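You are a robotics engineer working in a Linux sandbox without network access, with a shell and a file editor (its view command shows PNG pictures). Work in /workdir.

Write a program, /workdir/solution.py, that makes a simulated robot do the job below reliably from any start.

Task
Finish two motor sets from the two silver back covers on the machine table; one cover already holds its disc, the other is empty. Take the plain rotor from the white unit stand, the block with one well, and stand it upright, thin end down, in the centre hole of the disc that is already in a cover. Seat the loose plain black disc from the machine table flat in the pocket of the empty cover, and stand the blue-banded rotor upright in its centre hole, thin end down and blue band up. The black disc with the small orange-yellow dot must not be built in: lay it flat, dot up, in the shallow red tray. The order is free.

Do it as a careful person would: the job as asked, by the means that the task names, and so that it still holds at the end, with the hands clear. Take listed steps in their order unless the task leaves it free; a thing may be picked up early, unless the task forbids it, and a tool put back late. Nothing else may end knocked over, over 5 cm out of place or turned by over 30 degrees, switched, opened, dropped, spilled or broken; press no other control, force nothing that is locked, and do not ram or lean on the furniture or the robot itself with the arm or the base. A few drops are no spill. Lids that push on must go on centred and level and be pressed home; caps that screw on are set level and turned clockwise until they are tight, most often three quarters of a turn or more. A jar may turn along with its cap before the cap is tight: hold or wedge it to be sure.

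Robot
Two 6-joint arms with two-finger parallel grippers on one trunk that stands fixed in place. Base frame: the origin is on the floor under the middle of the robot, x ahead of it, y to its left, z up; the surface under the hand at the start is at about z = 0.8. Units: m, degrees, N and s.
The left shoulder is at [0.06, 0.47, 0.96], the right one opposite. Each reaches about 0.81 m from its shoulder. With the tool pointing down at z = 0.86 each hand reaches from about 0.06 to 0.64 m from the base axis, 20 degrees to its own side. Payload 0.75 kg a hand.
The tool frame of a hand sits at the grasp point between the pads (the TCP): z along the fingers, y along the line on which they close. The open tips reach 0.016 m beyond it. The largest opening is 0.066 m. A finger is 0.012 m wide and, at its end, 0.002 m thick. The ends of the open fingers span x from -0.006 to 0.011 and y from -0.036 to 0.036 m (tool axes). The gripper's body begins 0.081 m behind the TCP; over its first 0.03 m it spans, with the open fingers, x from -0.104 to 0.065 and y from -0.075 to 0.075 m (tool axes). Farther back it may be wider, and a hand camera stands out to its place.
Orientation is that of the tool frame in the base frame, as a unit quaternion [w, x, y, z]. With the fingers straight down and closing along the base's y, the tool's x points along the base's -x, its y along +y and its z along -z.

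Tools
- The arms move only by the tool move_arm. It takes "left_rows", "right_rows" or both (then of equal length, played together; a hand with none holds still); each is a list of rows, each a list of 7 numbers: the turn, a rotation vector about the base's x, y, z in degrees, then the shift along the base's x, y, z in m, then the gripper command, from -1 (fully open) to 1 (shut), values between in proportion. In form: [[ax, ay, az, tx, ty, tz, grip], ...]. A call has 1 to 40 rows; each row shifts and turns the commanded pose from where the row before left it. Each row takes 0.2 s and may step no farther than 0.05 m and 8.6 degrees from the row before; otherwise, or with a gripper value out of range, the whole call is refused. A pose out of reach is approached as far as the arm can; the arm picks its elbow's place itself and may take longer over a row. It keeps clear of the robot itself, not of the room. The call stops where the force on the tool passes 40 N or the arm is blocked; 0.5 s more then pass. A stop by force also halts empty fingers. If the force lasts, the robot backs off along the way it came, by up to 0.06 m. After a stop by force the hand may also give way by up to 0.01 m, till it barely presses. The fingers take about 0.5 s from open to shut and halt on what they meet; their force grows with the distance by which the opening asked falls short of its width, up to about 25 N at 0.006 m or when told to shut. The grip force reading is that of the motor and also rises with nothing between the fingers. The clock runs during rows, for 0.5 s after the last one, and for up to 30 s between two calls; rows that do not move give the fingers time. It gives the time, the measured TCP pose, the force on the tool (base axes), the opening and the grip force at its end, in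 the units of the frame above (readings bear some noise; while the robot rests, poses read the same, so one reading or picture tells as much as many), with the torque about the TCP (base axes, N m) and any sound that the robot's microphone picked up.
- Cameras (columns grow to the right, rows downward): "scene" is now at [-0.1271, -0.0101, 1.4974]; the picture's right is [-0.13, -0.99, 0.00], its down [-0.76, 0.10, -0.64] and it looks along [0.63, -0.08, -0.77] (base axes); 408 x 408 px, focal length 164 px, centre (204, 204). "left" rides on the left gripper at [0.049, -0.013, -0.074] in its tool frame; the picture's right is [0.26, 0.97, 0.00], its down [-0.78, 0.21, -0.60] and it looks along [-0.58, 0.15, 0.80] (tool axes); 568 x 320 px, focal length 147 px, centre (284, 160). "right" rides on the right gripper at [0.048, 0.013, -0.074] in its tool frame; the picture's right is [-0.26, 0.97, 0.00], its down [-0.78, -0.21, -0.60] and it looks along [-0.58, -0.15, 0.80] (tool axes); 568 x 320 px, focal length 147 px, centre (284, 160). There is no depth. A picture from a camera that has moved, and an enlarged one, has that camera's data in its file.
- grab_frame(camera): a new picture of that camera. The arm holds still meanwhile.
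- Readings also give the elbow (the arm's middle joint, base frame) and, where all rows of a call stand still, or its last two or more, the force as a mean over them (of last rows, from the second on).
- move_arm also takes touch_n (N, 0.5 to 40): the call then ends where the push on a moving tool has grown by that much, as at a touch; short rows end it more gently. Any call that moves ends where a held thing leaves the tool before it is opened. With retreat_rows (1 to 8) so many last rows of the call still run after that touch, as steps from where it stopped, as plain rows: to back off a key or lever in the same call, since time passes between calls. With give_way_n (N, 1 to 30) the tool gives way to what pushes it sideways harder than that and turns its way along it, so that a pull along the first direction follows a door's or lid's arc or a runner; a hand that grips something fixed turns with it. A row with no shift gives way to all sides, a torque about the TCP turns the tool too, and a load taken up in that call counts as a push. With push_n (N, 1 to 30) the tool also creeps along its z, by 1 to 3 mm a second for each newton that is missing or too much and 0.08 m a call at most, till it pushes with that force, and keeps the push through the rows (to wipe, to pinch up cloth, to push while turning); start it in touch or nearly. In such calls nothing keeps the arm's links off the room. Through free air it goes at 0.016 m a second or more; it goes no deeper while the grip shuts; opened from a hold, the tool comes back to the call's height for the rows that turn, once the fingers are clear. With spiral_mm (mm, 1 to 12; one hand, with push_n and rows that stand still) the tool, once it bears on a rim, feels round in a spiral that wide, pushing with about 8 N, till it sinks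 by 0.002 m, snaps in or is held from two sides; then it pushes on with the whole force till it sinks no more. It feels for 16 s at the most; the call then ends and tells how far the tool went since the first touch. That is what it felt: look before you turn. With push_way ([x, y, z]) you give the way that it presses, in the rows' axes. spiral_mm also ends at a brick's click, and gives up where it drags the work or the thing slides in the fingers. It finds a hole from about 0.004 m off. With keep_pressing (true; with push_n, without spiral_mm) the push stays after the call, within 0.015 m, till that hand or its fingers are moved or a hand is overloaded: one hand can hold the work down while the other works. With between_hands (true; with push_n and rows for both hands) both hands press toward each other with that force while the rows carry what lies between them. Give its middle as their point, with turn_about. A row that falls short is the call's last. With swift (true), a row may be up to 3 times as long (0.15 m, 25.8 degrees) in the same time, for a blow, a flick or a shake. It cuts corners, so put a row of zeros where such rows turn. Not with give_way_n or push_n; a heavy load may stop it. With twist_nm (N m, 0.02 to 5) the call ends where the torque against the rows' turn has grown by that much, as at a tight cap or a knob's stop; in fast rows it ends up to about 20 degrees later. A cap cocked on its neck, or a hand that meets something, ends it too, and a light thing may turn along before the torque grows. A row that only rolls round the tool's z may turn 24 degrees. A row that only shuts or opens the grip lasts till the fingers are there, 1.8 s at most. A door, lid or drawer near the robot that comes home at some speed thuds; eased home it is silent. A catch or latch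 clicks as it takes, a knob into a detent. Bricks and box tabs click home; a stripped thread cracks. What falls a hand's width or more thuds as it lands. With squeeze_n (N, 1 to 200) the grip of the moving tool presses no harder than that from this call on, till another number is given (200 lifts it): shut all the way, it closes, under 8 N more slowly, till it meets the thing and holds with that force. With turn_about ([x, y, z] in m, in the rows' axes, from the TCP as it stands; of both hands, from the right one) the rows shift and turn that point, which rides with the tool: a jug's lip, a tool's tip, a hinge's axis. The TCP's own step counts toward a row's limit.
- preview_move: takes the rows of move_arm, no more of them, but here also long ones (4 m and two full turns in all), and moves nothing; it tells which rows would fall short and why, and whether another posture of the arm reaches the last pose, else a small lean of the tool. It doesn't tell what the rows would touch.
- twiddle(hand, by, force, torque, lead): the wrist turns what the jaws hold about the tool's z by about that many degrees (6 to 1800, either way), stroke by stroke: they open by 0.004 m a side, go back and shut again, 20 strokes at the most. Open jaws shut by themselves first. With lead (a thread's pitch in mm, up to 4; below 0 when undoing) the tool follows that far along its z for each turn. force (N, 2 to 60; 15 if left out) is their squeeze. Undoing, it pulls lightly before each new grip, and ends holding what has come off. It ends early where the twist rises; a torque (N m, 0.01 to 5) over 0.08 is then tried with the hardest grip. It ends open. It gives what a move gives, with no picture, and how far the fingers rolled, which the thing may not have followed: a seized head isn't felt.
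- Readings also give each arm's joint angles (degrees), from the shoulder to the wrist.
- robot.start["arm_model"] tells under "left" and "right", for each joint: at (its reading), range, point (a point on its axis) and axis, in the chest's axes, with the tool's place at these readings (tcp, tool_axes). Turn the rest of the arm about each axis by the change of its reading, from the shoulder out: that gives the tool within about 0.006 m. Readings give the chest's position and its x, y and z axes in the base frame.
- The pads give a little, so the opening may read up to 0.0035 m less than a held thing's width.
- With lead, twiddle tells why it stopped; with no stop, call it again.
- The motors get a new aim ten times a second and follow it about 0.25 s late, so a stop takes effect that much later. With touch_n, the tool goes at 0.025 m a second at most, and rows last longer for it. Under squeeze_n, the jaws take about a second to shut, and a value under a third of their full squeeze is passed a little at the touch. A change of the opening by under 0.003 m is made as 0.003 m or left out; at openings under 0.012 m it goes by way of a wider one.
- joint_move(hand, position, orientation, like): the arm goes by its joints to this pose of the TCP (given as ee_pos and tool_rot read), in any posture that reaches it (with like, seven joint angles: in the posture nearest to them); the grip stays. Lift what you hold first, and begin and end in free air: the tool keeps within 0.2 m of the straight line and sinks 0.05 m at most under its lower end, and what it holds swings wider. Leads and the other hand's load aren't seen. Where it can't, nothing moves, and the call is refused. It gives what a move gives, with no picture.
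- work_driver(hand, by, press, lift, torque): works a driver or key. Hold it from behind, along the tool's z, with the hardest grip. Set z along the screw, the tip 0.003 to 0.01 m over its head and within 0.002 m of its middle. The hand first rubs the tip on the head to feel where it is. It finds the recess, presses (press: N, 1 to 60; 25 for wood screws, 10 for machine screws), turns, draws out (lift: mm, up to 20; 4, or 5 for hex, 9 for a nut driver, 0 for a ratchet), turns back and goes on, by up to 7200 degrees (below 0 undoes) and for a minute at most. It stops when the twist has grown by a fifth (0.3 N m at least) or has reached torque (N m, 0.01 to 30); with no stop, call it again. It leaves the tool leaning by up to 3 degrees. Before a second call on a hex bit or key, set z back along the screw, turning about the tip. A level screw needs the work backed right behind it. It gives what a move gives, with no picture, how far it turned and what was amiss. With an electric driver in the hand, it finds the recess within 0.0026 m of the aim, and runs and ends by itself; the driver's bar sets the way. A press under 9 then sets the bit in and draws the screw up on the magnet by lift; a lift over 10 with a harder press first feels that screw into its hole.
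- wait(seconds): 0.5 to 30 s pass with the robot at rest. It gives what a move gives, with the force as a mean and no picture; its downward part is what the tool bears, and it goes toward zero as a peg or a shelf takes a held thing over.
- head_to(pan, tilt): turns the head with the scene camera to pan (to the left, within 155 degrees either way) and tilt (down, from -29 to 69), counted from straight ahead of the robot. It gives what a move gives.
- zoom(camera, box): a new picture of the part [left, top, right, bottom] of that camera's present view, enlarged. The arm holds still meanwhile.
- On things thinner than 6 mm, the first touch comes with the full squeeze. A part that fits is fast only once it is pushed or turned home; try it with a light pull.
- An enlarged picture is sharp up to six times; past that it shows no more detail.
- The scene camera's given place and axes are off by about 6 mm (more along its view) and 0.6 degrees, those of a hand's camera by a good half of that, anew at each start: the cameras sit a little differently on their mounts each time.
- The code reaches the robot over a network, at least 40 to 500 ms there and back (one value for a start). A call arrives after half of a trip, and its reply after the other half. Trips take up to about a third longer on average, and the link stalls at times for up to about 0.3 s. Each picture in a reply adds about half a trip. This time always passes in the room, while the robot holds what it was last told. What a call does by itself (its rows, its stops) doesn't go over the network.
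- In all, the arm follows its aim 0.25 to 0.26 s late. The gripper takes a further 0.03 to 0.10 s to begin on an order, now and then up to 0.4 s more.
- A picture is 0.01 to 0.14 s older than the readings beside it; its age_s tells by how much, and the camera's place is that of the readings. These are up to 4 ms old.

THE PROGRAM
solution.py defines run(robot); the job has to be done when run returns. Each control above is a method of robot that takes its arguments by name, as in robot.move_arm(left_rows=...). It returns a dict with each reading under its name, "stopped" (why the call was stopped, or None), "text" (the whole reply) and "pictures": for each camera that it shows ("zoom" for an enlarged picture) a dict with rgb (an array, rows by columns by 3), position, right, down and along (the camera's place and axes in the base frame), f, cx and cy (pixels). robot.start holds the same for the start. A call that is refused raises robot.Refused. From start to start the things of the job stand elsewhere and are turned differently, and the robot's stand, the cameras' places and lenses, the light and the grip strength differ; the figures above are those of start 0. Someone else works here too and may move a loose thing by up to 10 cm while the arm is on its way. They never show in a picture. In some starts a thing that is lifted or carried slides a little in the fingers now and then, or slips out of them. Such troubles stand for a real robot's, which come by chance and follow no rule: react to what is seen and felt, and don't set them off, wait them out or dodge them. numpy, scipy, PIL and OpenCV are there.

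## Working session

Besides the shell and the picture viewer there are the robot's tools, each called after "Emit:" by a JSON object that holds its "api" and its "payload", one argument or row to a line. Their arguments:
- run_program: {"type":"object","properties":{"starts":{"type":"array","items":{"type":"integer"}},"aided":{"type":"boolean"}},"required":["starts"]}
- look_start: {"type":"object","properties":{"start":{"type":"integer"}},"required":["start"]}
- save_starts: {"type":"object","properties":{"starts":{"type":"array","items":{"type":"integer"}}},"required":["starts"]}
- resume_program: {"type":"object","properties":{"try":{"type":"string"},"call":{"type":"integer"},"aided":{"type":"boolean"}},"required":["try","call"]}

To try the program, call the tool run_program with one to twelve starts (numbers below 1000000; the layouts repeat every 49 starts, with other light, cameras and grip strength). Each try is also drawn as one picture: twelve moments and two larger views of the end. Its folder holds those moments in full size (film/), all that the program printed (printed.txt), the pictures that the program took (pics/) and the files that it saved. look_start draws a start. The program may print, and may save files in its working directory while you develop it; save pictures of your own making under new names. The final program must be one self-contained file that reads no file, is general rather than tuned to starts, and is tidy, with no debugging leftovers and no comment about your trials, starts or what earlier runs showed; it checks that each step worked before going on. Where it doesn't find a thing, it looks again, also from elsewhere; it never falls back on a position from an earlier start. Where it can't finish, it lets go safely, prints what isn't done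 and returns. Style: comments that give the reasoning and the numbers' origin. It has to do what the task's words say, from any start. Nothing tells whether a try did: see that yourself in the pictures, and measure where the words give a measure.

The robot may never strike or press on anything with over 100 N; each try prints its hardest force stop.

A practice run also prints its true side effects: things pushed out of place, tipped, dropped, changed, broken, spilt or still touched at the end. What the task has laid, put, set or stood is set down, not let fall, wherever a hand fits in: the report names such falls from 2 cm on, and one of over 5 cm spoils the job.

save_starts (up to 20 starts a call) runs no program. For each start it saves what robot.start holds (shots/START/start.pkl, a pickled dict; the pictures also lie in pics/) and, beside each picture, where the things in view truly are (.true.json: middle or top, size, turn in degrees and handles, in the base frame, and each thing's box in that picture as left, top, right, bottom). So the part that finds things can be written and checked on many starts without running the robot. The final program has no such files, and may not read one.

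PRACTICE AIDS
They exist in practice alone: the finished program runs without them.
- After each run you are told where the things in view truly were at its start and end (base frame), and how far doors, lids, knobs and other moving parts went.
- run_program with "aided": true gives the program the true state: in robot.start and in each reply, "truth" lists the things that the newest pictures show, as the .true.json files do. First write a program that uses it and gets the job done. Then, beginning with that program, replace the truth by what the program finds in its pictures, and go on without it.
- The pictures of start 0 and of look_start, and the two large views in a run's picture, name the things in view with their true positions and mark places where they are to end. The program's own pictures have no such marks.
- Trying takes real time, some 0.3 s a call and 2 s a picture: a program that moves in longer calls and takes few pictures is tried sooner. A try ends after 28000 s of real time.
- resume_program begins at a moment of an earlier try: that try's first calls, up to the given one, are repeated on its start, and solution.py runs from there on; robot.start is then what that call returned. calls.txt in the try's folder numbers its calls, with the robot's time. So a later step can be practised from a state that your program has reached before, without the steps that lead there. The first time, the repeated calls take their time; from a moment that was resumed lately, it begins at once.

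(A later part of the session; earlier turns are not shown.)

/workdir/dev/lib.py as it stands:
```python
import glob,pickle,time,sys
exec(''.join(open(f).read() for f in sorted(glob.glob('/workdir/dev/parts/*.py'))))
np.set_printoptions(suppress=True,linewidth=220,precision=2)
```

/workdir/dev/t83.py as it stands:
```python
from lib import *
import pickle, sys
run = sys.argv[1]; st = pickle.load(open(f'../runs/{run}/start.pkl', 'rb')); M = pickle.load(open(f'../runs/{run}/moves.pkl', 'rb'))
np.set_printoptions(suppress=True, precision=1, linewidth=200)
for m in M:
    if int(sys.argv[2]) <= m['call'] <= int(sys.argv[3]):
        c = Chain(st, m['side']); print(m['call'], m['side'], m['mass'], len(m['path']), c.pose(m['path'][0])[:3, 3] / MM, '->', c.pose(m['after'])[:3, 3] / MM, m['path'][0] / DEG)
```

```bash
cd /workdir/dev; cat parts/70_plans.py
```

```text
# ---------------------------------------------------------------- choosing grips and ways

HEADINGS = [rot(angle * DEG * UP) for angle in range(0, 360, 15)]
ROLLS = [rot(angle * DEG * UP) for angle in (0, -12, 12)]   # round a lying rotor, till a fingertip meets the table
RIM_BELOW_TIPS = 2.5 * MM   # a gripped disc stands out this far below the fingertips


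def width_of(thing, grip):
    """What the jaws close on: a disc, or that step of a rotor which lies between the pads."""
    step = np.searchsorted(Rotor.cylinders[:-1, 1], apply(grip, Gripper.PAD)[2])
    return 2 * (Disc.RADIUS if is_disc(thing) else Rotor.cylinders[step, 2])


def opening_for(width):
    """7 mm a side, which fits between neighbours; a disc needs all the opening there is."""
    return min(width + 14 * MM, 66 * MM)


def rotor_grip(height, lean):
    """The tool in a rotor's frame, with the pads at this height of its axis."""
    axes = attitude(0, lean * DEG)
    return frame(height * UP - axes @ Gripper.PAD, axes)


def grips_of(thing):
    """Tool poses in a thing's frame, the jaws along its y, each with a penalty in mm of room."""
    if is_disc(thing):
        grips = []
        for lean in (5, 15, 25, 35, 45):    # leaning reaches farther, but holds less of the rim
            axes = attitude(0, lean * DEG)
            lowest = axes @ [Gripper.TIP_X[1], 0, Gripper.TIP]
            contact = axes @ [(1.2 + lean / 15) * MM, 0, Gripper.TIP]
            place = -contact[0], 0, RIM_BELOW_TIPS - Disc.THICKNESS - lowest[2]
            grips.append((frame(place, axes), 0.15 * abs(lean - 12)))
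        return grips
    # A rotor is held at its centre of mass, 5 mm up the body. At about 50 degrees of lean the
    # camera sees the foot and the hole, and the hand's body clears the rotor's top.
    return [(rotor_grip(5 * MM, lean), 0.1 * abs(lean - 48) + 0.25 * max(0, lean - 55))
            for lean in (40, 45, 50, 55, 60, 65, 75, 90, 110)]


def way_out(thing, pose, tool):
    """The shift that takes the open fingers just clear of a thing."""
    if is_disc(thing):
        return 15 * MM * pose[:3, 2]
    return 42 * MM * UP if is_lying(thing, pose) else -52 * MM * tool[:3, 2]


class Berth:
    """Where a thing is to be set down: poses whose places count from an anchor, if there is one."""

    def __init__(self, anchor, poses, touching=(), rise=35 * MM):
        self.anchor, self.poses, self.touching, self.rise = anchor, poses, touching, rise

    def pose(self, choice, height=0.0):
        return shifted(choice, (self.anchor.place if self.anchor else 0) + height * UP)


class Planner:
    """Picks hands, grips and ways by the room that they leave."""

    AMPLE, LEAST = 15 * MM, -2 * MM     # a neighbour that is nudged by 2 mm comes to no harm
    POOR, DETOUR = -3, 5                # a merit at which a detour is weighed, and what that costs
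    MEETING = 0.48, 0.0, 1.1            # between the shoulders, so high that level hands clear a rotor

    def __init__(self, world):
        self.world, self.tried = world, collections.Counter()

    def room(self, arm, joints, opening, load=None, touching=(), floor=0.0):
        """The least gap between the arm and the things. load is (thing, its pose in the tool).

        Fingers and load may touch the things named. Unknown things on the table (racks, a scale)
        are flat, so a floor above the table keeps the arm off them.
        """
        tool, (_, axis_points, _) = arm.tool_at(joints), arm.chain.forward(joints)
        shares = np.linspace(0, 1, 7)[:, None]
        links = np.vstack([axis_points[2] + shares * (axis_points[4] - axis_points[2]),
                           apply(tool, np.outer([-0.15, -0.18], UP))])
        body = np.vstack([np.c_[apply(tool, Gripper.BODY[:, :3]), Gripper.BODY[:, 3]],
                          np.c_[links, np.full(len(links), 42 * MM)]])
        hand = Gripper.fingers(opening)
        if load:
            hand = np.vstack([hand, apply(load[1], load[0].shape.surface())])
        hand = apply(tool, hand)
        gaps = [(body[:, 2] - body[:, 3]).min() - TABLE_Z - 22 * MM, hand[:, 2].min() - floor]
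        for thing in self.world.things:
            pose = thing.pose if thing.is_known else thing.last_pose
            if pose is None or (load and thing is load[0]):
                continue
            into = inverse(pose)
            gaps.append((thing.shape.gap(apply(into, body[:, :3])) - body[:, 3]).min())
            if thing not in touching and np.linalg.norm((pose - tool)[:3, 3]) < 0.3:
                gaps.append(thing.shape.gap(apply(into, hand)).min())
        return min(gaps)

    @staticmethod
    def strain(joints, tool):
        """What counts against a posture (in mm of room): a straight wrist, a straight elbow (its
        friction then reads as a force that stops the arm), long rolls, and a hand that points
        back from beyond the parts, where the machine's controls are."""
        _, _, elbow, roll, bend, spin = np.abs(joints) / DEG
        return (9 * max(0, 2 - elbow / 24) + 8 * max(0, 1.8 - bend / 20) + roll / 35 + spin / 60
                + 10 * max(0, -tool[0, 2]))

    def blindness(self, arm, joints, tool):
        """The same for a rotor's insertion, which the head has to see from the side and past the forearm."""
        head, points = self.world.eyes[None].pose[:3, 3], arm.chain.forward(joints)[1]
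        sight = unit(tool[:3, 3] - head)
        sideways = abs(np.sin(bearing(sight) - bearing(tool[:3, 0])))
        past = np.linalg.norm(np.cross(np.linspace(points[2], points[4], 7) - head, sight), axis=1).min()
        return 15 * max(0, 0.8 - sideways) + 6 * max(0, 1 - past / 0.15)

    def slides(self, arm, thing, pose, grip, way):
        """The shifts along a way over the table to which a lying rotor can be drawn, each with the joints."""
        for shift in np.outer(np.arange(0, 0.17, 0.015), way):
            joints = arm.joints_for(shifted(pose @ grip, shift), 10 * DEG)
            if joints is None:
                return
            room = self.room(arm, joints, width_of(thing, grip), (thing, inverse(grip)))
            if not shift.any():
                least = min(4 * MM, room - 2 * MM)      # it may lie against something already
            elif room < least or shift[0] < min(0, self.world.front + 60 * MM - pose[0, 3]):
                return
            yield shift, joints

    def way_in(self, arm, thing, pose, grip):
        """A lying rotor that is too far out to be lifted is first drawn in over the table.

        Gives the shoulder's overload after the best such shift, and the shift.
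        """
        options = []
        for angle in 0, 30, -30, 60, -60:
            for shift, joints in self.slides(arm, thing, pose, grip, -rot(angle * DEG * UP)[:, 0]):
                options.append((arm.overload(joints, thing), shift))
                if options[-1][0] < -0.5:
                    break
        return min(options, default=(np.inf, 0 * UP),
                   key=lambda option: max(option[0], -0.5) + 3 * np.abs(option[1]).sum())

    def merit(self, arm, thing, pose, grip, rise, touching, taking):
        """Room at a grip on a thing in this pose (mm), less the strain of the posture."""
        tool = pose @ grip
        out = way_out(thing, pose, tool)
        postures = [arm.joints_for(shifted(tool, shift)) for shift in (0, out, rise * UP)]
        if any(joints is None for joints in postures):
            return -np.inf
        load = None if taking else (thing, inverse(grip))
        room = self.room(arm, postures[0], opening_for(width_of(thing, grip)), load, (thing, *touching))
        if room < self.LEAST:
            return -np.inf
        overload, strain = arm.overload(postures[0], thing), max(self.strain(joints, tool) for joints in postures)
        if is_lying(thing, pose):
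            if taking and overload > -0.5:
                overload, shift = self.way_in(arm, thing, pose, grip)
                strain += 20 * np.linalg.norm(shift) + 15 * max(0, overload - 0.3)
        elif overload > -0.3:       # to swing round the thing the hand must be aslant
            aslant = np.cross(unit((tool[:3, 3] - arm.chain.shoulder) * [1, 1, 0]), tool[:3, 2])[2]
            strain += 30 * max(0, 0.4 - abs(aslant))
        if not (taking or is_disc(thing) or is_lying(thing, pose)):
            strain += self.blindness(arm, postures[0], tool)
        return min(room, self.AMPLE) / MM - strain - 3 * max(0, overload + 0.5) - 6 * max(0, overload - 1.5)

    def best_stance(self, arm, thing, pose, grip):
        """The turn about the thing's own axis from which it is best taken: (merit, turn)."""
        turns = zip(ROLLS, (0, 4, 4)) if is_lying(thing, pose) else zip(HEADINGS, itertools.repeat(0))
        return max(((self.merit(arm, thing, pose @ frame(axes=turn), grip, 45 * MM, (), True) - penalty, frame(axes=turn))
                    for turn, penalty in turns), key=lambda option: option[0])

    def best_choice(self, arm, thing, grip, berth):
        """The pose of a berth that is best reached with a grip: (merit, pose)."""
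        return max(((self.merit(arm, thing, berth.pose(choice), grip, berth.rise, berth.touching, False), choice)
                    for choice in berth.poses), key=lambda option: option[0], default=(-np.inf, None))

    def plan(self, thing, berth):
        """The best (arm, grip, stance) to take a thing with, and a spare berth if it is better
        laid there first and taken anew. None if no hand can take it.

        The harder end of a way counts most, and a grip that has failed before counts less.
        """
        grips = grips_of(thing)
        hands = [(arm, number) for arm in self.world.arms for number in range(len(grips))]

        def best_hand(takings, settings):
            return max(((0.7 * min(takings[hand], settings[hand]) + 0.15 * (takings[hand] + settings[hand])
                         - grips[hand[1]][1] - 2 * self.tried[thing, hand], hand) for hand in hands),
                       key=lambda option: option[0])

        def takings_at(pose, which=hands):
            return {hand: self.best_stance(hand[0], thing, pose, grips[hand[1]][0])[0] if hand in which else -np.inf
                    for hand in hands}

        def settings_at(place, which=hands):
            return {hand: self.best_choice(hand[0], thing, grips[hand[1]][0], place)[0] if hand in which else -np.inf
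                    for hand in hands}

        takings, settings = takings_at(thing.pose), settings_at(berth)
        (merit, hand), spare = best_hand(takings, settings), None
        if merit < self.POOR:
            can_take, can_set = ([hand for hand in hands if merits[hand] > -np.inf] for merits in (takings, settings))
            for place in self.spare_berths(thing):
                first, first_hand = best_hand(takings, settings_at(place, can_take))
                if first - self.DETOUR > merit:
                    second = best_hand(takings_at(place.poses[0], can_set), settings)[0]
                    if min(first, second) - self.DETOUR > merit:
                        merit, hand, spare = min(first, second) - self.DETOUR, first_hand, place
        if merit == -np.inf:
            return None
        self.tried[thing, hand] += 1
        arm, grip = hand[0], grips[hand[1]][0]
        return (arm, grip, self.best_stance(arm, thing, thing.pose, grip)[1]), spare

    def freedom(self, thing, shift):
        """What a shift over the table is worth, in mm like a merit: finger room, and nearness."""
        middle = apply(thing.pose, np.outer([0] if is_disc(thing) else [-30 * MM, 0, 30 * MM], UP)) + shift
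        room = min(self.world.room_round(thing, middle), 65 * MM)
        return (room - 0.3 * max(0, middle[:, 0].mean() - self.world.front - 0.2) - 0.05 * np.linalg.norm(shift)) / MM

    def hooking(self, disc):
        """For a disc that cannot be gripped: the shift that frees it best, which may be none."""
        rim, shifts = apply(disc.pose, Disc.surface()), [0 * UP]
        least = min(4 * MM, self.world.room_round(disc, rim) - 2 * MM)

        def is_open(shift):
            return self.world.room_round(disc, rim + shift) > least and (rim + shift)[:, 0].min() > self.world.front

        for way in circle(16):
            shifts += itertools.takewhile(is_open, np.outer(np.arange(0.015, 0.1, 0.015), way))
        return max(shifts, key=functools.partial(self.freedom, disc))

    def towing(self, rotor):
        """For a lying rotor whose middle cannot be had: the (arm, grip, stance) to take it by a
        shaft, and the shift that frees it best. None if there is no such way."""
        pose, options = rotor.pose, []

        @functools.cache
        def worth(*shift):      # sideways it would twist in the jaws
            return self.freedom(rotor, shift) - 0.1 * np.linalg.norm(np.cross(shift, pose[:3, 2])) / MM

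        for arm, height, lean in itertools.product(self.world.arms, (-57, 55, 82), (60, 90, 120)):
            grip = rotor_grip(height * MM, lean)
            merit, stance = self.best_stance(arm, rotor, pose, grip)
            for way in circle(12) if merit > -np.inf else ():
                options += [(worth(*shift) + 0.5 * merit, ((arm, grip, stance), shift))
                            for shift, _ in self.slides(arm, rotor, pose @ stance, grip, way) if shift.any()]
        return max(options, key=lambda option: option[0], default=(0, None))[1]

    def meeting(self, giver, taker):
        """How one hand best holds a disc on edge for the other, their jaws crossed: its pose, and
        the taker's grip and stance on its underside."""
        disc, grip, options = giver.held, grips_of(giver.held)[2][0], []
        on_edge = rot([-np.sign(giver.chain.shoulder[1]) * np.pi / 2, 0, 0])
        for turn, across in itertools.product(HEADINGS, HEADINGS[6::12]):
            pose, stance = frame(self.MEETING, on_edge @ turn), frame(axes=across)
            giving = self.merit(giver, disc, pose, inverse(disc.local), 0, (), False)
            taking = self.merit(taker, disc, pose @ Disc.underside @ stance, grip, 0, (), True)
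            options.append((min(giving, taking), pose, stance))
        merit, pose, stance = max(options, key=lambda option: option[0])
        if merit == -np.inf:
            raise Trouble("the hands cannot meet")
        return pose, grip, stance

    def pointer(self, places, touching):
        """The arm and the tool's axes with which the fingertips best reach all these places."""
        options = []
        for arm, turn, lean in itertools.product(self.world.arms, HEADINGS, (5, 20, 30, 40)):
            axes = turn @ attitude(0, lean * DEG)
            postures = [arm.joints_for(frame(place, axes) @ inverse(Gripper.POINT)) for place in places]
            if all(joints is not None for joints in postures):
                room = min(self.AMPLE, *(self.room(arm, joints, 0, touching=touching) for joints in postures))
                if room > self.LEAST:
                    options.append((room / MM - self.strain(postures[0], axes) - 0.1 * lean, (arm, axes)))
        if not options:
            raise Trouble("no fingertip gets there")
        return max(options, key=lambda option: option[0])[1]

    def spare_berths(self, thing):
        """Free places on the near part of the table, between the arms. A disc's turn is left open."""
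        world = self.world
        for place in itertools.product(world.front + np.array([0.07, 0.11]), np.arange(-0.2, 0.21, 0.08), [0]):
            poses = [frame(place, turn) @ thing.family.resting for turn in HEADINGS[::2]]
            for choices in [poses] if is_disc(thing) else [[pose] for pose in poses]:
                if (world.is_free(thing, choices[0], 15 * MM)
                        and apply(choices[0], thing.shape.surface())[:, 0].min() > world.front):
                    yield Berth(None, choices)

    def rise_to_clear(self, thing):
        """How far a held thing has to go straight up to be free of the table and its neighbours."""
        for rise in np.arange(0, 80, 5) * MM:
            if (thing.lowest + rise > TABLE_Z + 35 * MM
                    and self.world.is_free(thing, shifted(thing.pose, rise * UP), 15 * MM)):
                break
        return rise

    def free_room(self, arm, joints, floor=10 * MM):
        """The room on a way. A load stays over the table, in case it slips."""
        if not arm.held:
            return self.room(arm, joints, arm.opening, floor=TABLE_Z + floor)
        return min(self.room(arm, joints, arm.opening, (arm.held, arm.held.local), floor=TABLE_Z + floor),
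                   arm.tool_at(joints)[0, 3] - self.world.front - 10 * MM)

    def is_clear(self, arm, tool):
        joints = arm.joints_for(tool)
        return joints is not None and self.free_room(arm, joints) > 0

    def relieve(self, arm):
        """Draw a load in with wrist and elbow until the shoulder can lift it."""
        steps = np.array([(0, 0, *step, 0) for step in itertools.product((-1, 0, 1), (-4, 0, 4), (-3, 0, 3))]) * DEG
        path, least = [arm.joints], min(self.free_room(arm, arm.joints, 25 * MM), 15 * MM) - 2 * MM
        while arm.overload(path[-1]) > -0.2:
            now = arm.overload(path[-1])
            lighter = (joints for joints in sorted(path[-1] + steps, key=arm.overload)
                       if arm.overload(joints) < now - 0.01 and arm.in_range(joints, 3 * DEG))
            onward = next((joints for joints in lighter if self.free_room(arm, joints, 25 * MM) > least), None)
            if onward is None:
                break
            path.append(onward)
        if len(path) > 1:
            arm.follow(path[1:])

    def travel(self, arm, goal):
        """Go by the joints, raising the shoulder at either end no more than the way needs.

        What slips from low down does little harm, so 10 cm of height weigh as much as 5 mm of room.
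        """
        if arm.held:
            self.relieve(arm)
        start, end = arm.joints, arm.joints_for(goal, 10 * DEG)
        if end is None:
            raise Trouble(f"the {arm.side} arm does not reach")
        ends = np.array([arm.tool[:2, 3], goal[:2, 3]])
        at_ends = np.array([self.free_room(arm, start), self.free_room(arm, end)])
        raised, ways = np.outer((0, 2, 4, 6, 8, 11, 15, 22, 30), np.eye(6)[1] * DEG), []
        for corners in itertools.product(start - raised, end - raised):
            heights = [arm.tool_at(joints)[2, 3] for joints in np.linspace(*corners, 4)]
            ways.append((0.05 * (max(heights) + np.mean(heights)) / 2, corners))
        least, best = np.inf, None
        for cost, corners in sorted(ways, key=lambda way: way[0]):
            path, lack = [start], 0.0
            for a, b in itertools.pairwise([start, *corners, end]):     # rows of 4 degrees a joint, 2 at the arm's root
                count = int(np.ceil(np.abs((b - a) / [2, 2, 2.5, 4, 4, 5]).max() / DEG))
                path += [a + (b - a) * (k + 1) / count for k in range(count)]
            for before, joints in itertools.pairwise(path):     # 25 mm to spare, or less over an end that has less
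                away = np.linalg.norm(ends - arm.tool_at(joints)[:2, 3], axis=1)
                lack = max(lack, min(25 * MM, *(at_ends + 0.25 * away - 3 * MM)) - self.free_room(arm, joints),
                           0 if arm.can_go(before, joints) else 14 * MM)
                if lack > 15 * MM or cost + lack >= least:
                    break
            else:
                least, best = cost + lack, path[1:]
        if best is None:
            raise Trouble(f"the {arm.side} arm has no clear way")
        arm.follow(best)
```

```bash
cd /workdir/dev; cat parts/50_arm.py; cat hooks.py | head -120
```

```text
# ---------------------------------------------------------------- one arm

class Arm:
    """Where the tool truly is, and how to bring it somewhere in spite of the joints' friction.

    The joints read wrong by a fixed angle each (zero), the tool lies a little off even then
    (wander), and the camera sits a little off its place (mount). All three are in the belief.
    """

    # Friction holds a joint until the command leads it by this much, either way. The
    # shoulder's grows with its torque.
    PLAY = np.array([0.14, 0.45, 0.42, 0.18, 0.24, 0.2]) * DEG
    PLAY_PER_NM = np.array([0, 0.12, 0, 0.1, 0, 0]) * DEG
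    # How far a joint sinks under a load's torque, and under the arm's own, which is mostly balanced.
    GIVE_PER_NM = np.array([0, 0.38, 0.2, 0.8, 0.5, 0.5]) * DEG
    OWN_GIVE_PER_NM = np.array([0, 0.19, 0.06, 0.8, 0.45, 0]) * DEG
    # A rotor is near the payload. Above about 11.3 N m (as Chain.torques counts them) the
    # shoulder still holds and sinks, but no longer rises.
    SHOULDER_LIMIT = 10.7
    # Below this reading of the elbow, the friction of shoulder and elbow (4 and 2 N m) reads as
    # over 40 N if they pull opposite ways. So an idle one leans the other's way, by this much of
    # its play; the elbow's play is no more than the doubt in its aim.
    STRAIGHT, LEAN = 46 * DEG, np.array([0.6, 2.0])
    # A joint that is moved at all sticks again about this far from where it should.
    SCATTER = np.array([0.06, 0.11, 0.12, 0.2, 0.2, 0.18]) * DEG
    # Spreads, from the errors that the task states: 2 to 6 degrees at the tool, most of it
    # in the roll of the forearm; 3 mm (more along its view) and 0.3 degrees at the camera.
    ZERO = np.array([1.5, 1.0, 1.2, 3.5, 1.5, 1.5]) * DEG
    WANDER, MOUNT = spreads(1.2, 0.5), spreads((3, 3, 5), 0.3)

    def __init__(self, robot, belief, side):
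        self.robot, self.belief, self.side = robot, belief, side
        self.chain = Chain(robot.start, side)
        self.keys = [(side, "zero"), (side, "wander"), (side, "mount")]
        for key, sigma in zip(self.keys, (self.ZERO, self.WANDER, self.MOUNT)):
            belief.reset(key, sigma)
        self.read_pose = self.reading(robot.start)
        self.mount = inverse(self.read_pose) @ View(robot.start["pictures"][side]).read_pose
        self.friction, self.limit = np.ones(6), self.SHOULDER_LIMIT
        self.grip, self.held, self.held_width = -1.0, None, 0.0
        self.borne = 1.0        # the share of the held thing's weight that the arm takes
        self.note(robot.start)
        self.take_over()

    def take_over(self):
        """At the start and after a stop the command counts from the measured pose, though the arm
        has already sunk: by about 0.7 of its sag, as friction bears the rest."""
        sag = twist_between(self.read_pose, self.chain.pose(self.aim(self.joints)))
        self.command, self.bias = self.read_pose, -0.7 * self.as_bias(sag)

    def as_bias(self, twist):
        """The bias of the command is a shift, and a turn in the tool's own axes."""
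        return np.r_[twist[:3], twist[3:] @ self.read_pose[:3, :3]]

    def reading(self, reply):
        w, x, y, z = reply[self.side + "_tool_rot"]
        return frame(reply[self.side + "_ee_pos"], Rotation.from_quat([x, y, z, w]).as_matrix())

    def note(self, reply):
        self.rounded = np.radians(reply[self.side + "_joint angles"])[Chain.JOINTS]
        self.opening = reply[self.side + "_gripper_width"]
        self.note_pose(self.reading(reply))

    def note_pose(self, pose):
        travel = np.linalg.norm(twist_between(self.read_pose, pose) * [1, 1, 1, 0.2, 0.2, 0.2])
        self.belief.fade(self.keys[1], np.exp(-travel / 0.25), self.WANDER)
        # The joints are reported to 0.1 degrees, which is a millimetre at the tool; the pose,
        # good to 0.1 mm and 0.07 degrees, supplies the finer part.
        rough, jacobian = self.chain.jacobian(self.rounded)
        spread = np.diag(spreads(0.1, 0.07) ** 2) / (0.03 * DEG) ** 2
        finer = jacobian.T @ np.linalg.solve(jacobian @ jacobian.T + spread, twist_between(rough, pose))
        self.joints, self.read_pose = self.rounded + finer, pose

    def tool_at(self, joints):
        return nudged(self.chain.pose(joints + self.belief[self.keys[0]]), self.belief[self.keys[1]])

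    @property
    def tool(self):
        return self.tool_at(self.joints)

    @property
    def camera_in_tool(self):
        return corrected(self.mount, self.belief[self.keys[2]])

    def in_range(self, joints, leeway=0.0):
        low, high = self.chain.roomy.T
        return ((joints > low - leeway) & (joints < high + leeway)).all()

    def joints_for(self, goal, leeway=0.0):
        """The readings at which the tool truly is at the goal, or None if there are none."""
        joints = self.chain.solve(nudged(goal, -self.belief[self.keys[1]]))
        if joints is None:
            return None
        joints = joints - self.belief[self.keys[0]]
        return joints if self.in_range(joints, leeway) else None

    def torques(self, joints, thing=None):
        thing = thing or self.held
        return self.chain.torques(joints, self.borne * thing.shape.MASS if thing else 0.0)

    def overload(self, joints, thing=None):
        """By how much the shoulder is too weak to rise here with a thing (or with what it holds)."""
        return sum(self.torques(joints, thing))[1] - self.limit

    def can_go(self, joints, onward):
        return onward[1] >= joints[1] or self.overload(joints) < 0

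    def aim(self, joints, way=0.0):
        """The command that holds the joints at these readings, or draws them along a way."""
        own, load = self.torques(joints)
        sag = self.OWN_GIVE_PER_NM * own + self.GIVE_PER_NM * load
        return joints - sag + way * self.friction * (self.PLAY + self.PLAY_PER_NM * np.abs(own + load))

    def send(self, aims):
        """Command these joint angles, a row each."""
        rows = []
        for aim in aims:
            goal = shifted(self.chain.pose(aim), self.bias[:3]) @ frame(axes=rot(self.bias[3:]))
            step = twist_between(self.command, goal)
            parts = int(max(np.linalg.norm(step[:3]) / 0.048, np.linalg.norm(step[3:]) / (8.3 * DEG))) + 1
            rows += [[*(step[3:] / parts / DEG).tolist(), *(step[:3] / parts).tolist(), self.grip]] * parts
            self.command = goal
        for first in range(0, len(rows), 40):
            reply = self.robot.move_arm(**{self.side + "_rows": rows[first:first + 40]})
            self.note(reply)
            if reply["stopped"]:
                self.take_over()
                raise Trouble(f"the {self.side} arm stopped: {reply['stopped']}")

    def staggered(self, path):
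        """Where shoulder and straight elbow would turn opposite ways, the one that raises the hand goes first."""
        steps, result = np.diff(path, axis=0), [path[0]]
        opposed = (steps[:, 1] * steps[:, 2] < 0) & (np.minimum(path[:-1, 2], path[1:, 2]) < self.STRAIGHT)
        raising = opposed * np.where(steps[:, 1] < 0, 1, 2)
        for joint, rows in itertools.groupby(range(len(steps)), raising.__getitem__):
            stretch, first = path[1:][list(rows)], np.arange(6) == joint
            if joint:
                stretch = np.vstack([np.where(first, stretch, result[-1]), np.where(first, stretch[-1], stretch)])
            result += list(stretch)
        return np.array(result)

    def follow(self, path, free=True):
        """Go through these joint readings; free means that the hand touches nothing.

        Each joint's command leads it by its play and its sag. At the end the lead is taken
        back, or the joint would creep on. What is still missing then corrects the lead.
        """
        path = np.vstack([self.joints, path])
        path = self.staggered(path) if free else path
        ways = np.tanh(np.diff(path, axis=0) / (0.01 * DEG))
        aims, last = [], None
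        for before, joints, lead in zip(path, path[1:], ways.copy()):
            is_straight = free and min(before[2], joints[2]) < self.STRAIGHT
            if is_straight:
                lead[1:3] += self.LEAN * (1 - np.abs(lead[1:3])) * lead[2:0:-1]
            if last is None:    # take up the play first
                aims.append(self.aim(before, 0.8 * lead))
            elif is_straight and np.abs(lead - last)[1:3].max() > 1:    # slowly, as the shoulder trails
                aims += [self.aim(before, between) for between in np.linspace(last, lead, 5)]
            aims.append(self.aim(joints, lead))
            last = lead
        self.send([*aims, aims[-1], self.aim(path[-1])])
        short = (path[-1] - self.joints) * np.abs(ways[-1])
        if short[1] < -1.5 * DEG and self.overload(self.joints) > -1.5:     # it stalls sooner than thought
            self.limit += min(0, self.overload(self.joints) - 0.4)
        elif free:
            if np.abs(path[-1] - path[0]).max() < 2 * DEG:  # the sag is unchanged, so doubt the friction too
                play = np.abs(aims[-1] - self.aim(path[-1])) + 0.1 * DEG
                self.friction = np.clip(self.friction + 0.25 * ways[-1] * short / play, 0.7, 1.4)
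                short = 0.6 * short
            self.bias = self.bias + self.as_bias(self.chain.jacobian(self.joints)[1] @ (0.7 * short))
            self.bias = np.clip(self.bias, -spreads((25, 25, 45), 6), spreads(25, 6))

    def miss(self, joints, part, goal):
        """What a part (a frame in the tool) lacks of a goal, as a twist, and its Jacobian.

        Discs and rotors are round, so a turn about the part's z does not count as a miss.
        """
        tool, jacobian = self.tool_at(joints), self.chain.jacobian(joints + self.belief[self.keys[0]])[1]
        pose = tool @ part
        jacobian[:3] += np.cross(jacobian[3:].T, pose[:3, 3] - tool[:3, 3]).T
        return np.r_[goal[:3, 3] - pose[:3, 3], np.cross(pose[:3, 2], goal[:3, 2])], jacobian

    def step_by(self, chosen, error, jacobian, tolerance):
        """The step of some joints that best removes an error, and what it is expected to leave."""
        error, rates = error / tolerance, jacobian * chosen / tolerance[:, None]
        step = np.linalg.solve(rates.T @ rates + np.eye(6) / (3 * DEG) ** 2, rates.T @ error)
        return step, ((error - rates @ step) ** 2).sum() + ((rates * self.SCATTER) ** 2).sum()

    def line(self, part, goal, step=10 * MM, tolerance=spreads(0.1, (0.1, 0.1, 3)), free=True):
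        """Bring a part straight to a goal. Where the shoulder cannot rise, the hand swings
        round the part's axis, which lets the elbow do the lifting."""
        start = self.tool @ part
        twist = self.miss(self.joints, part, goal)[0]
        count = int(max(np.linalg.norm(twist[:3]) / step, np.linalg.norm(twist[3:]) / (3 * DEG))) + 1
        path = [self.joints]
        for k in range(count):
            waypoint = nudged(start, twist * (k + 1) / count)
            for chosen in (1, 1, 1, 1, 1, 1), (1, 0, 1, 1, 1, 1):
                joints = path[-1]
                for _ in range(3):
                    joints = joints + self.step_by(chosen, *self.miss(joints, part, waypoint), tolerance)[0]
                if self.can_go(path[-1], joints):
                    break
            if not self.in_range(joints, 10 * DEG):
                raise Trouble(f"the {self.side} arm does not reach")
            path.append(joints)
        self.follow(path[1:], free)

    def shift(self, shift, **options):
        part = upright_at(self.tool)
        self.line(part, shifted(self.tool @ part, shift), **options)

    def drag(self, shift):
        """Slide the held thing over the table, which bears most of its weight."""
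        self.borne = 0.3
        try:
            self.shift(shift, step=5 * MM, free=False)
        finally:
            self.borne = 1.0

    def edge_toward(self, part, goal, tolerance):
        """A small move, by those joints whose help is worth more than their scatter."""
        miss = self.miss(self.joints, part, goal)
        options = [self.step_by(chosen, *miss, tolerance) for chosen in itertools.product((0, 1), repeat=6)][1:]
        ends = (self.joints + step for step, _ in sorted(options, key=lambda option: option[1]))
        self.follow([next(end for end in ends if self.can_go(self.joints, end))])

    def settle(self, part, goal, tolerance, tries=6):
        """Correct until a part is within the tolerance of its goal; whether it is."""
        for count in range(tries + 1):
            error = self.miss(self.joints, part, goal)[0] / tolerance
            if max(np.hypot(*error[:2]), np.abs(error[2:]).max()) < 1:
                return True
            if count < tries:
                self.edge_toward(part, goal, tolerance)
        return False

    def arc(self, part):
        """How a part moves for each unit that the shoulder alone raises it."""
        rates = self.miss(self.joints, part, self.tool)[1][:3, 1]
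        return rates / rates[2]

    def dip(self, part, goal):
        """Lower a part to a goal's height by the shoulder alone, on its known arc.

        Two joints never break free together, and the part would stray by 2 mm on the way.
        """
        error, jacobian = self.miss(self.joints, part, goal)
        self.follow([self.joints + np.eye(6)[1] * max(error[2] / jacobian[2, 1], 0.1 * DEG)], free=False)

    def set_jaws(self, opening):
        """Open to a width, or shut with 0. The command is linear from 66 mm to nothing."""
        self.grip = float(np.clip(1 - opening / (33 * MM), -1, 1))
        self.send([self.aim(self.joints)] * 4)




# ================================================================ development only
import pickle, time, traceback, os
np.set_printoptions(suppress=True, linewidth=220, precision=1)
_LOG = None; _STATE = dict(truth=[], clock=0, n=0, calls=0); _U = np.repeat([MM, DEG], 3)
def _log(*a): print('%6.1f c%-3d' % (_STATE['clock'], _STATE['calls']), *a, file=_LOG, flush=True)
_NAMES = {'stand': 'white unit stand', 'tray': 'red reject tray', 'filled cover': 'back cover', 'empty cover': 'back cover', 'built-in disc': 'inertia disc',
          'plain disc': 'inertia disc', 'dotted disc': 'test disc', 'plain rotor': 'rotor', 'blue-banded rotor': 'blue banded rotor'}
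_OFF = {'stand': .034, 'tray': .015, 'filled cover': .012, 'empty cover': .012, 'built-in disc': -.0045, 'plain disc': -.0045, 'dotted disc': -.0032, 'plain rotor': .013, 'blue-banded rotor': .013}
def _err(thing):
    c = apply(thing.pose, _OFF[thing.name] * UP)
    T = [x for x in _STATE['truth'] if x['name'] == _NAMES[thing.name] and 'centre' in x]
    if not T: return 'at %s tilt %.1f' % (c * 1e3, tilt_of(thing.pose) / DEG)
    k = min(T, key=lambda x: np.linalg.norm(x['centre'] - c))
    return 'err %s tilt %.1f/%s true %s' % ((c - k['centre']) * 1e3, tilt_of(thing.pose) / DEG, k.get('tilt'), k['centre'])
class _Robot:
    def __init__(s, r): s.r = r; s.start = r.start; s.Refused = r.Refused
    def __getattr__(s, name):
        def call(**kw):
            r = getattr(s.r, name)(**kw); _STATE['calls'] += 1
            if 'truth' in r and r.get('pictures'):
                new = [x for x in r['truth'] if 'centre' in x]
                twin = lambda x, y: x['name'] == y['name'] and (x['name'] not in ('back cover', 'inertia disc') or np.linalg.norm(np.subtract(x['centre'], y['centre'])) < 0.06)
                _STATE['truth'] = [x for x in _STATE['truth'] if not any(twin(x, y) for y in new)] + new
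            _STATE['clock'] = r.get('clock', _STATE['clock']); _STATE['last'] = r
            return r
        return call
_best_fit = best_fit
def best_fit(view, outline_at, pose, spread, *a):
    f = _best_fit(view, outline_at, pose, spread, *a); _STATE['fit'] = (f, outline_at, pose, spread); return f
_measure = World.measure
def _m(self, view, eye, thing):
    t = time.process_time(); r = _measure(self, view, eye, thing); f, outline_at, pose, spread = _STATE['fit']; _STATE['n'] += 1
    _log('  v%03d' % _STATE['n'], eye.name, thing.name, 'HELD' if thing.holder else '', 'ok' if r else 'FAIL', 'f%d' % view.f,
         f and 'sup %.2f n %d sur %.1f' % (f.support, f.count, f.surprise), _err(thing), '%.1fs' % (time.process_time() - t))
    if eye.arm or thing.holder:
        im = np.clip(view.rgb, 0, 255).astype(np.uint8).copy()
        for P, c in ((pose, (0, 255, 0)), (f and f.pose, (255, 0, 0))):
            if P is not None:
                for p in in_picture(view, outline_at(P), P)[1]: im[int(round(p[1])), int(round(p[0]))] = c
        cv2.imwrite('v%03d.png' % _STATE['n'], im[:, :, ::-1])
    if eye.arm or thing.holder or _STATE.get('saved') is not view or not r:
        _STATE['saved'] = view
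        pickle.dump(dict(rgb=cv2.imencode('.png', np.clip(view.rgb, 0, 255).astype(np.uint8))[1], f=view.f, centre=view.centre, hidden=np.packbits(view.hidden), pose=pose, spread=spread, shape=thing.shape.__name__, name=thing.name, held=bool(thing.holder),
                     screens=self.screens(thing), fit=f and f.pose, ok=bool(r), eye=eye.name, read_pose=view.read_pose, truth=_STATE['truth'], joints=eye.arm and eye.arm.joints), open('v%03d.pkl' % _STATE['n'], 'wb'))
    return r
World.measure = _m
def _wrap(cls, name, after=None, before=None):
    old = getattr(cls, name)
    def new(self, *a, **k):
        if before: _log(before(self, *a, **k))
        r = old(self, *a, **k)
        if after: _log(after(self, r, *a, **k))
        return r
    setattr(cls, name, new)
_wrap(World, 'find', lambda s, r, v, e, t: 'find %s %s' % (t.name, 'MISSING' if t.base is None else '%s %s' % (t.shape.__name__, _err(t))))
_wrap(World, 'measure_fingers', lambda s, r, a: 'fingers %s %s %s' % (a.side, a in s.measured, s.belief[a.keys[2]] / _U))
def _F(s): return np.array(_STATE['last'][s.side + '_ft_force']).round().astype(int)
_wrap(Arm, 'line', lambda s, r, p, g, *a, **k: ' line miss %s F %s over %.1f' % (-s.miss(s.joints, p, g)[0][:5] / _U[:5], _F(s), s.overload(s.joints)))
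_wrap(Arm, 'edge_toward', lambda s, r, p, g, *a, **k: ' edge miss %s F %s' % (-s.miss(s.joints, p, g)[0][:5] / _U[:5], _F(s)))
_wrap(Arm, 'dip', lambda s, r, p, g: ' dip miss %s F %s' % (-s.miss(s.joints, p, g)[0][:5] / _U[:5], _F(s)))
_wrap(Planner, 'relieve', lambda s, r, a: ' relieved q %s over %.1f limit %.1f' % (a.joints / DEG, a.overload(a.joints), a.limit))
_follow = Arm.follow; _MOVES = []
def _f(self, path, free=True):
    before = self.joints.copy(); full = np.vstack([before, path]); way = np.tanh((full[-1] - full[-2]) / (0.01 * DEG)); aim = self.chain.solve(shifted(self.chain.pose(self.aim(full[-1], way)), self.bias[:3]) @ frame(axes=rot(self.bias[3:])))
    _follow(self, path, free)
    _MOVES.append(dict(side=self.side, mass=self.held.shape.MASS if self.held else 0, path=full, way=way, aim=aim, after=self.joints.copy(), F=_STATE['last'][self.side + '_ft_force'], learn=free, call=_STATE['calls']))
    pickle.dump(_MOVES, open('moves.pkl', 'wb'))
Arm.follow = _f
_wrap(Arm, 'set_jaws', lambda s, r, o: ' jaws %.0f -> %.1f' % (o / MM, s.opening / MM))
_wrap(Planner, 'travel', lambda s, r, a, g: ' travel %s to %s miss %s q %s zero %s' % (a.side, g[:3, 3] * 1e3, twist_between(g, a.tool) / _U, a.joints / DEG, a.belief[a.keys[0]] / DEG))
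_wrap(Job, 'take', lambda s, r, t, a, g, st: 'taken; grip error %s' % (twist_between(g, inverse(t.local)) / _U), lambda s, t, a, g, st: 'TAKE %s %s lean %.0f' % (t.name, a.side, np.arccos(-g[2, 2]) / DEG))
_wrap(Job, 'set_down', None, lambda s, a, b: 'SET %s' % a.held.name)
_wrap(Job, 'check_seat', lambda s, r, a, d: 'seat %s %s' % (d.is_seated, d.local[:3, 3] / MM))
_wrap(Job, 'push_home', None, lambda s, d: 'PUSH')
_wrap(Job, 'put_aside', None, lambda s, a, b=None: 'ASIDE %s %s' % (a.held.name, b and b.poses[0][:3, 2:].T))
_wrap(Job, 'put_down_here', None, lambda s, a: 'HERE')
_wrap(Arm, 'drag', None, lambda s, d: 'DRAG %s' % (d / MM))
_wrap(Job, 'take_stock', lambda s, r: 'STOCK done %s' % [int(s.is_done(t)) for t in s.anchors])
_wrap(Job, 'search_by_hand', None, lambda s: 'SEARCH')
_print = print
def print(*a, **k):
    _print(*a, **k)
    if 'file' not in k: _log('PRINT', *a)
_run = run
def run(robot):
    global _LOG
    _LOG = open('log.txt', 'w'); t = time.time(); pickle.dump(robot.start, open('start.pkl', 'wb'))
    try: _run(_Robot(robot))
    except Exception: _log(traceback.format_exc()); _print('CRASH', traceback.format_exc().splitlines()[-1])
    _log('END real %.0f cpu %.0f' % (time.time() - t, time.process_time()))
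_wrap(World, 'find_in_hand', lambda s, r, a: 'INHAND %s local %s %s' % (a.held.name, a.held.local[:3, 3] / MM, _err(a.held)))
_wrap(Job, 'turn_over', lambda s, r, a: 'TURNED', lambda s, a: 'TURN %s %s' % (a.held.name, a.side))
_wrap(World, 'is_face_up', lambda s, r, a: 'FACEUP %s' % r)
```

View /workdir/runs/059_start198/film.png

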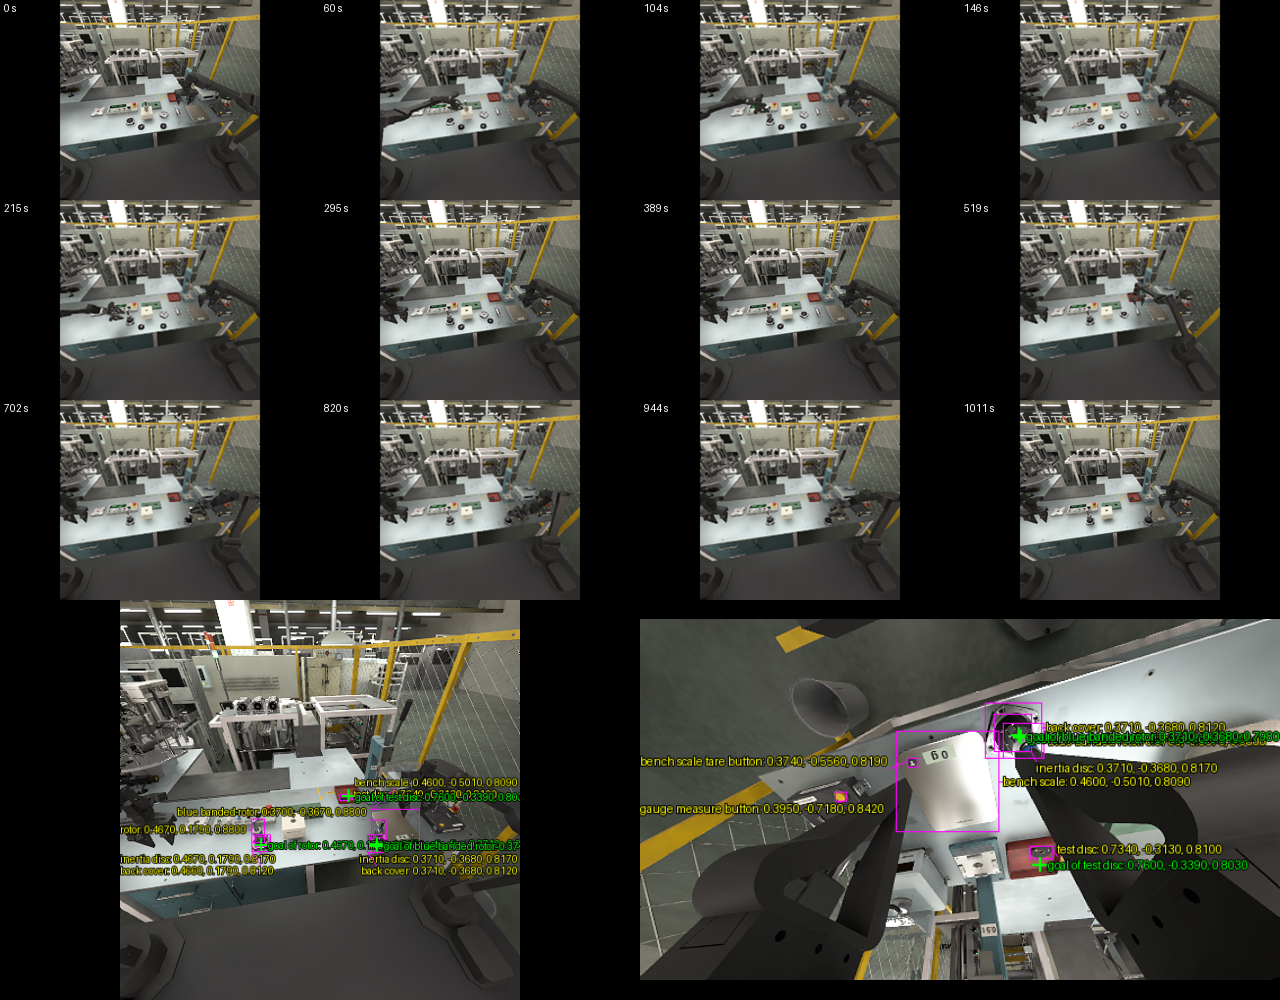

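```bash
cd /workdir/dev; grep -n "" ../runs/059_start198/log.txt | sed 's/  */ /g; s/\[ /[/g; s/ \]/]/g; s/blue-banded/blue/' | awk -F'c' '{print}' | grep -E " c(26[3-9]|27[01]|28[5-9]|29[0-8]) " | grep -vE "FAIL f" | cut -c1-190 | head -50; python3 t83.py 059_start198 262 292 2>&1 | head -20
```

```text
338: 539.6 c263 line miss [-0.3 -0.2 2.7 0. -0.3] F [-6 -1 -10] over -0.7
339: 539.6 c264 v137 right blue rotor HELD ok f162 sup 0.68 n 100 sur 2.3 err [8.5 5.6 -0.] tilt 90.7/92 true [0.431, -0.301, 0.859] 0.2s
340: 539.6 c265 v138 right blue rotor HELD ok f147 sup 0.72 n 107 sur 0.3 err [8.6 5.5 -1.5] tilt 91.2/92 true [0.431, -0.301, 0.859] 0.3s
341: 539.6 c265 relieved q [21.6 38. 75.6 4.9 97.5 13.7] over -0.7 limit 10.7
342: 549.4 c266 DROP blue rotor 30/30 [502.6 -148.2 914.8] tilt 0
343: 551.2 c267 jaws 66 -> 66.0
344: 552.9 c268 jaws 0 -> 12.0
345: 552.9 c268 PRINT provoked
348: 552.9 c270 INHAND blue rotor local [-44.9 -0.8 -21.1] err [10.5 20.7 100.4] tilt 1.8/12 true [0.491, -0.173, 0.889]
349: 552.9 c270 PRINT the blue rotor has slid in the fingers, which read 12 mm
350: 552.9 c270 SET blue rotor
376: 552.9 c286 INHAND blue rotor local [-44.9 -0.1 -20.9] err [9.7 21.3 100.8] tilt 1.9/12 true [0.491, -0.173, 0.889]
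377: 552.9 c286 PRINT the right camera does not show the blue rotor where it should be
378: 552.9 c286 ASIDE blue rotor None
379: 552.9 c286 relieved q [20.2 26.2 102.4 86.6 49.8 -119.4] over -0.7 limit 10.7
380: 585.7 c287 travel right to [390. -249.5 857.6] miss [0.6 3.9 6.9 0.5 -0.7 0.7] q [44. 29. 91.4 -22.6 82.2 -38.5] zero [0. -0.2 0.3 2.1 -2.8 -0.8]
381: 585.7 c287 PRINT the blue rotor is not in the fingers, which read 6 mm
382: 587.4 c288 jaws 20 -> 20.0
383: 593.7 c289 travel right to [330. -440. 1040.] miss [0.8 -0.3 -6. 0.3 0.6 0.1] q [6. -15.5 111.3 -1.8 87.5 6.6] zero [0. -0.2 0.3 2.1 -2.8 -0.8]
384: 593.7 c289 fingers right True [0.6 1.5 0.5 -0.3 -0. -0.1]
385: 593.7 c289 fingers left True [-2.4 2.3 2. 0.1 0.1 -0.2]
386: 593.7 c298 v157 scene stand ok f1107 sup 0.99 n 79 sur 0.3 err [5.9 6.9 0.1] tilt 0.2/0 true [0.527, 0.015, 0.834] 0.2s
387: 593.7 c298 v158 scene tray ok f1107 sup 0.97 n 76 sur 0.6 err [8.9 9.5 0.2] tilt 0.5/0 true [0.76, -0.339, 0.815] 0.0s
388: 593.7 c298 v159 scene filled cover ok f1107 sup 0.66 n 39 sur 0.7 err [3.8 6.7 -0.] tilt 0.1/0 true [0.466, 0.179, 0.812] 0.0s
390: 593.7 c298 v161 scene dotted disc ok f1107 sup 0.79 n 82 sur 0.2 err [7.3 10.9 -0.1] tilt 0.0/0 true [0.734, -0.313, 0.81] 0.1s
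391: 593.7 c298 v162 scene plain rotor ok f1107 sup 0.79 n 84 sur 0.7 err [3.8 6.2 -0.1] tilt 0.3/0 true [0.467, 0.179, 0.88] 0.0s
392: 593.7 c298 find empty cover Cover err [10.2 5.8 -0.] tilt 0.0/0 true [0.373, -0.369, 0.812]
393: 593.7 c298 v163 scene plain disc ok f1107 sup 1.00 n 40 sur 0.8 err [9.2 5.3 0.5] tilt 0.0/0 true [0.373, -0.368, 0.817] 0.0s
394: 593.7 c298 find blue rotor BlueRotor err [5.6 7.2 3.5] tilt 97.8/98 true [0.401, -0.28, 0.822]
395: 593.7 c298 STOCK done [1, 1, 1, 0]
396: 593.7 c298 TAKE blue rotor right lean 65
263 right 0.65 12 [ 430.1 -305.6  826.7] -> [ 429.8 -305.8  869.6] [21.6 42.2 76.8  4.8 92.4 13.4]
266 right 0.65 31 [ 429.6 -305.8  869.4] -> [ 490.8 -153.4  921.4] [21.6 38.  75.6  4.9 97.5 13.7]
287 right 0.65 31 [ 491.3 -149.3  927.5] -> [ 391.4 -255.5  870.3] [  20.2   26.2  102.4   86.6   49.8 -119.4]
289 right 0 24 [ 390.6 -254.   869.5] -> [ 323.3 -448.7 1035.2] [ 44.1  29.   91.4 -22.3  82.  -38.2]
```

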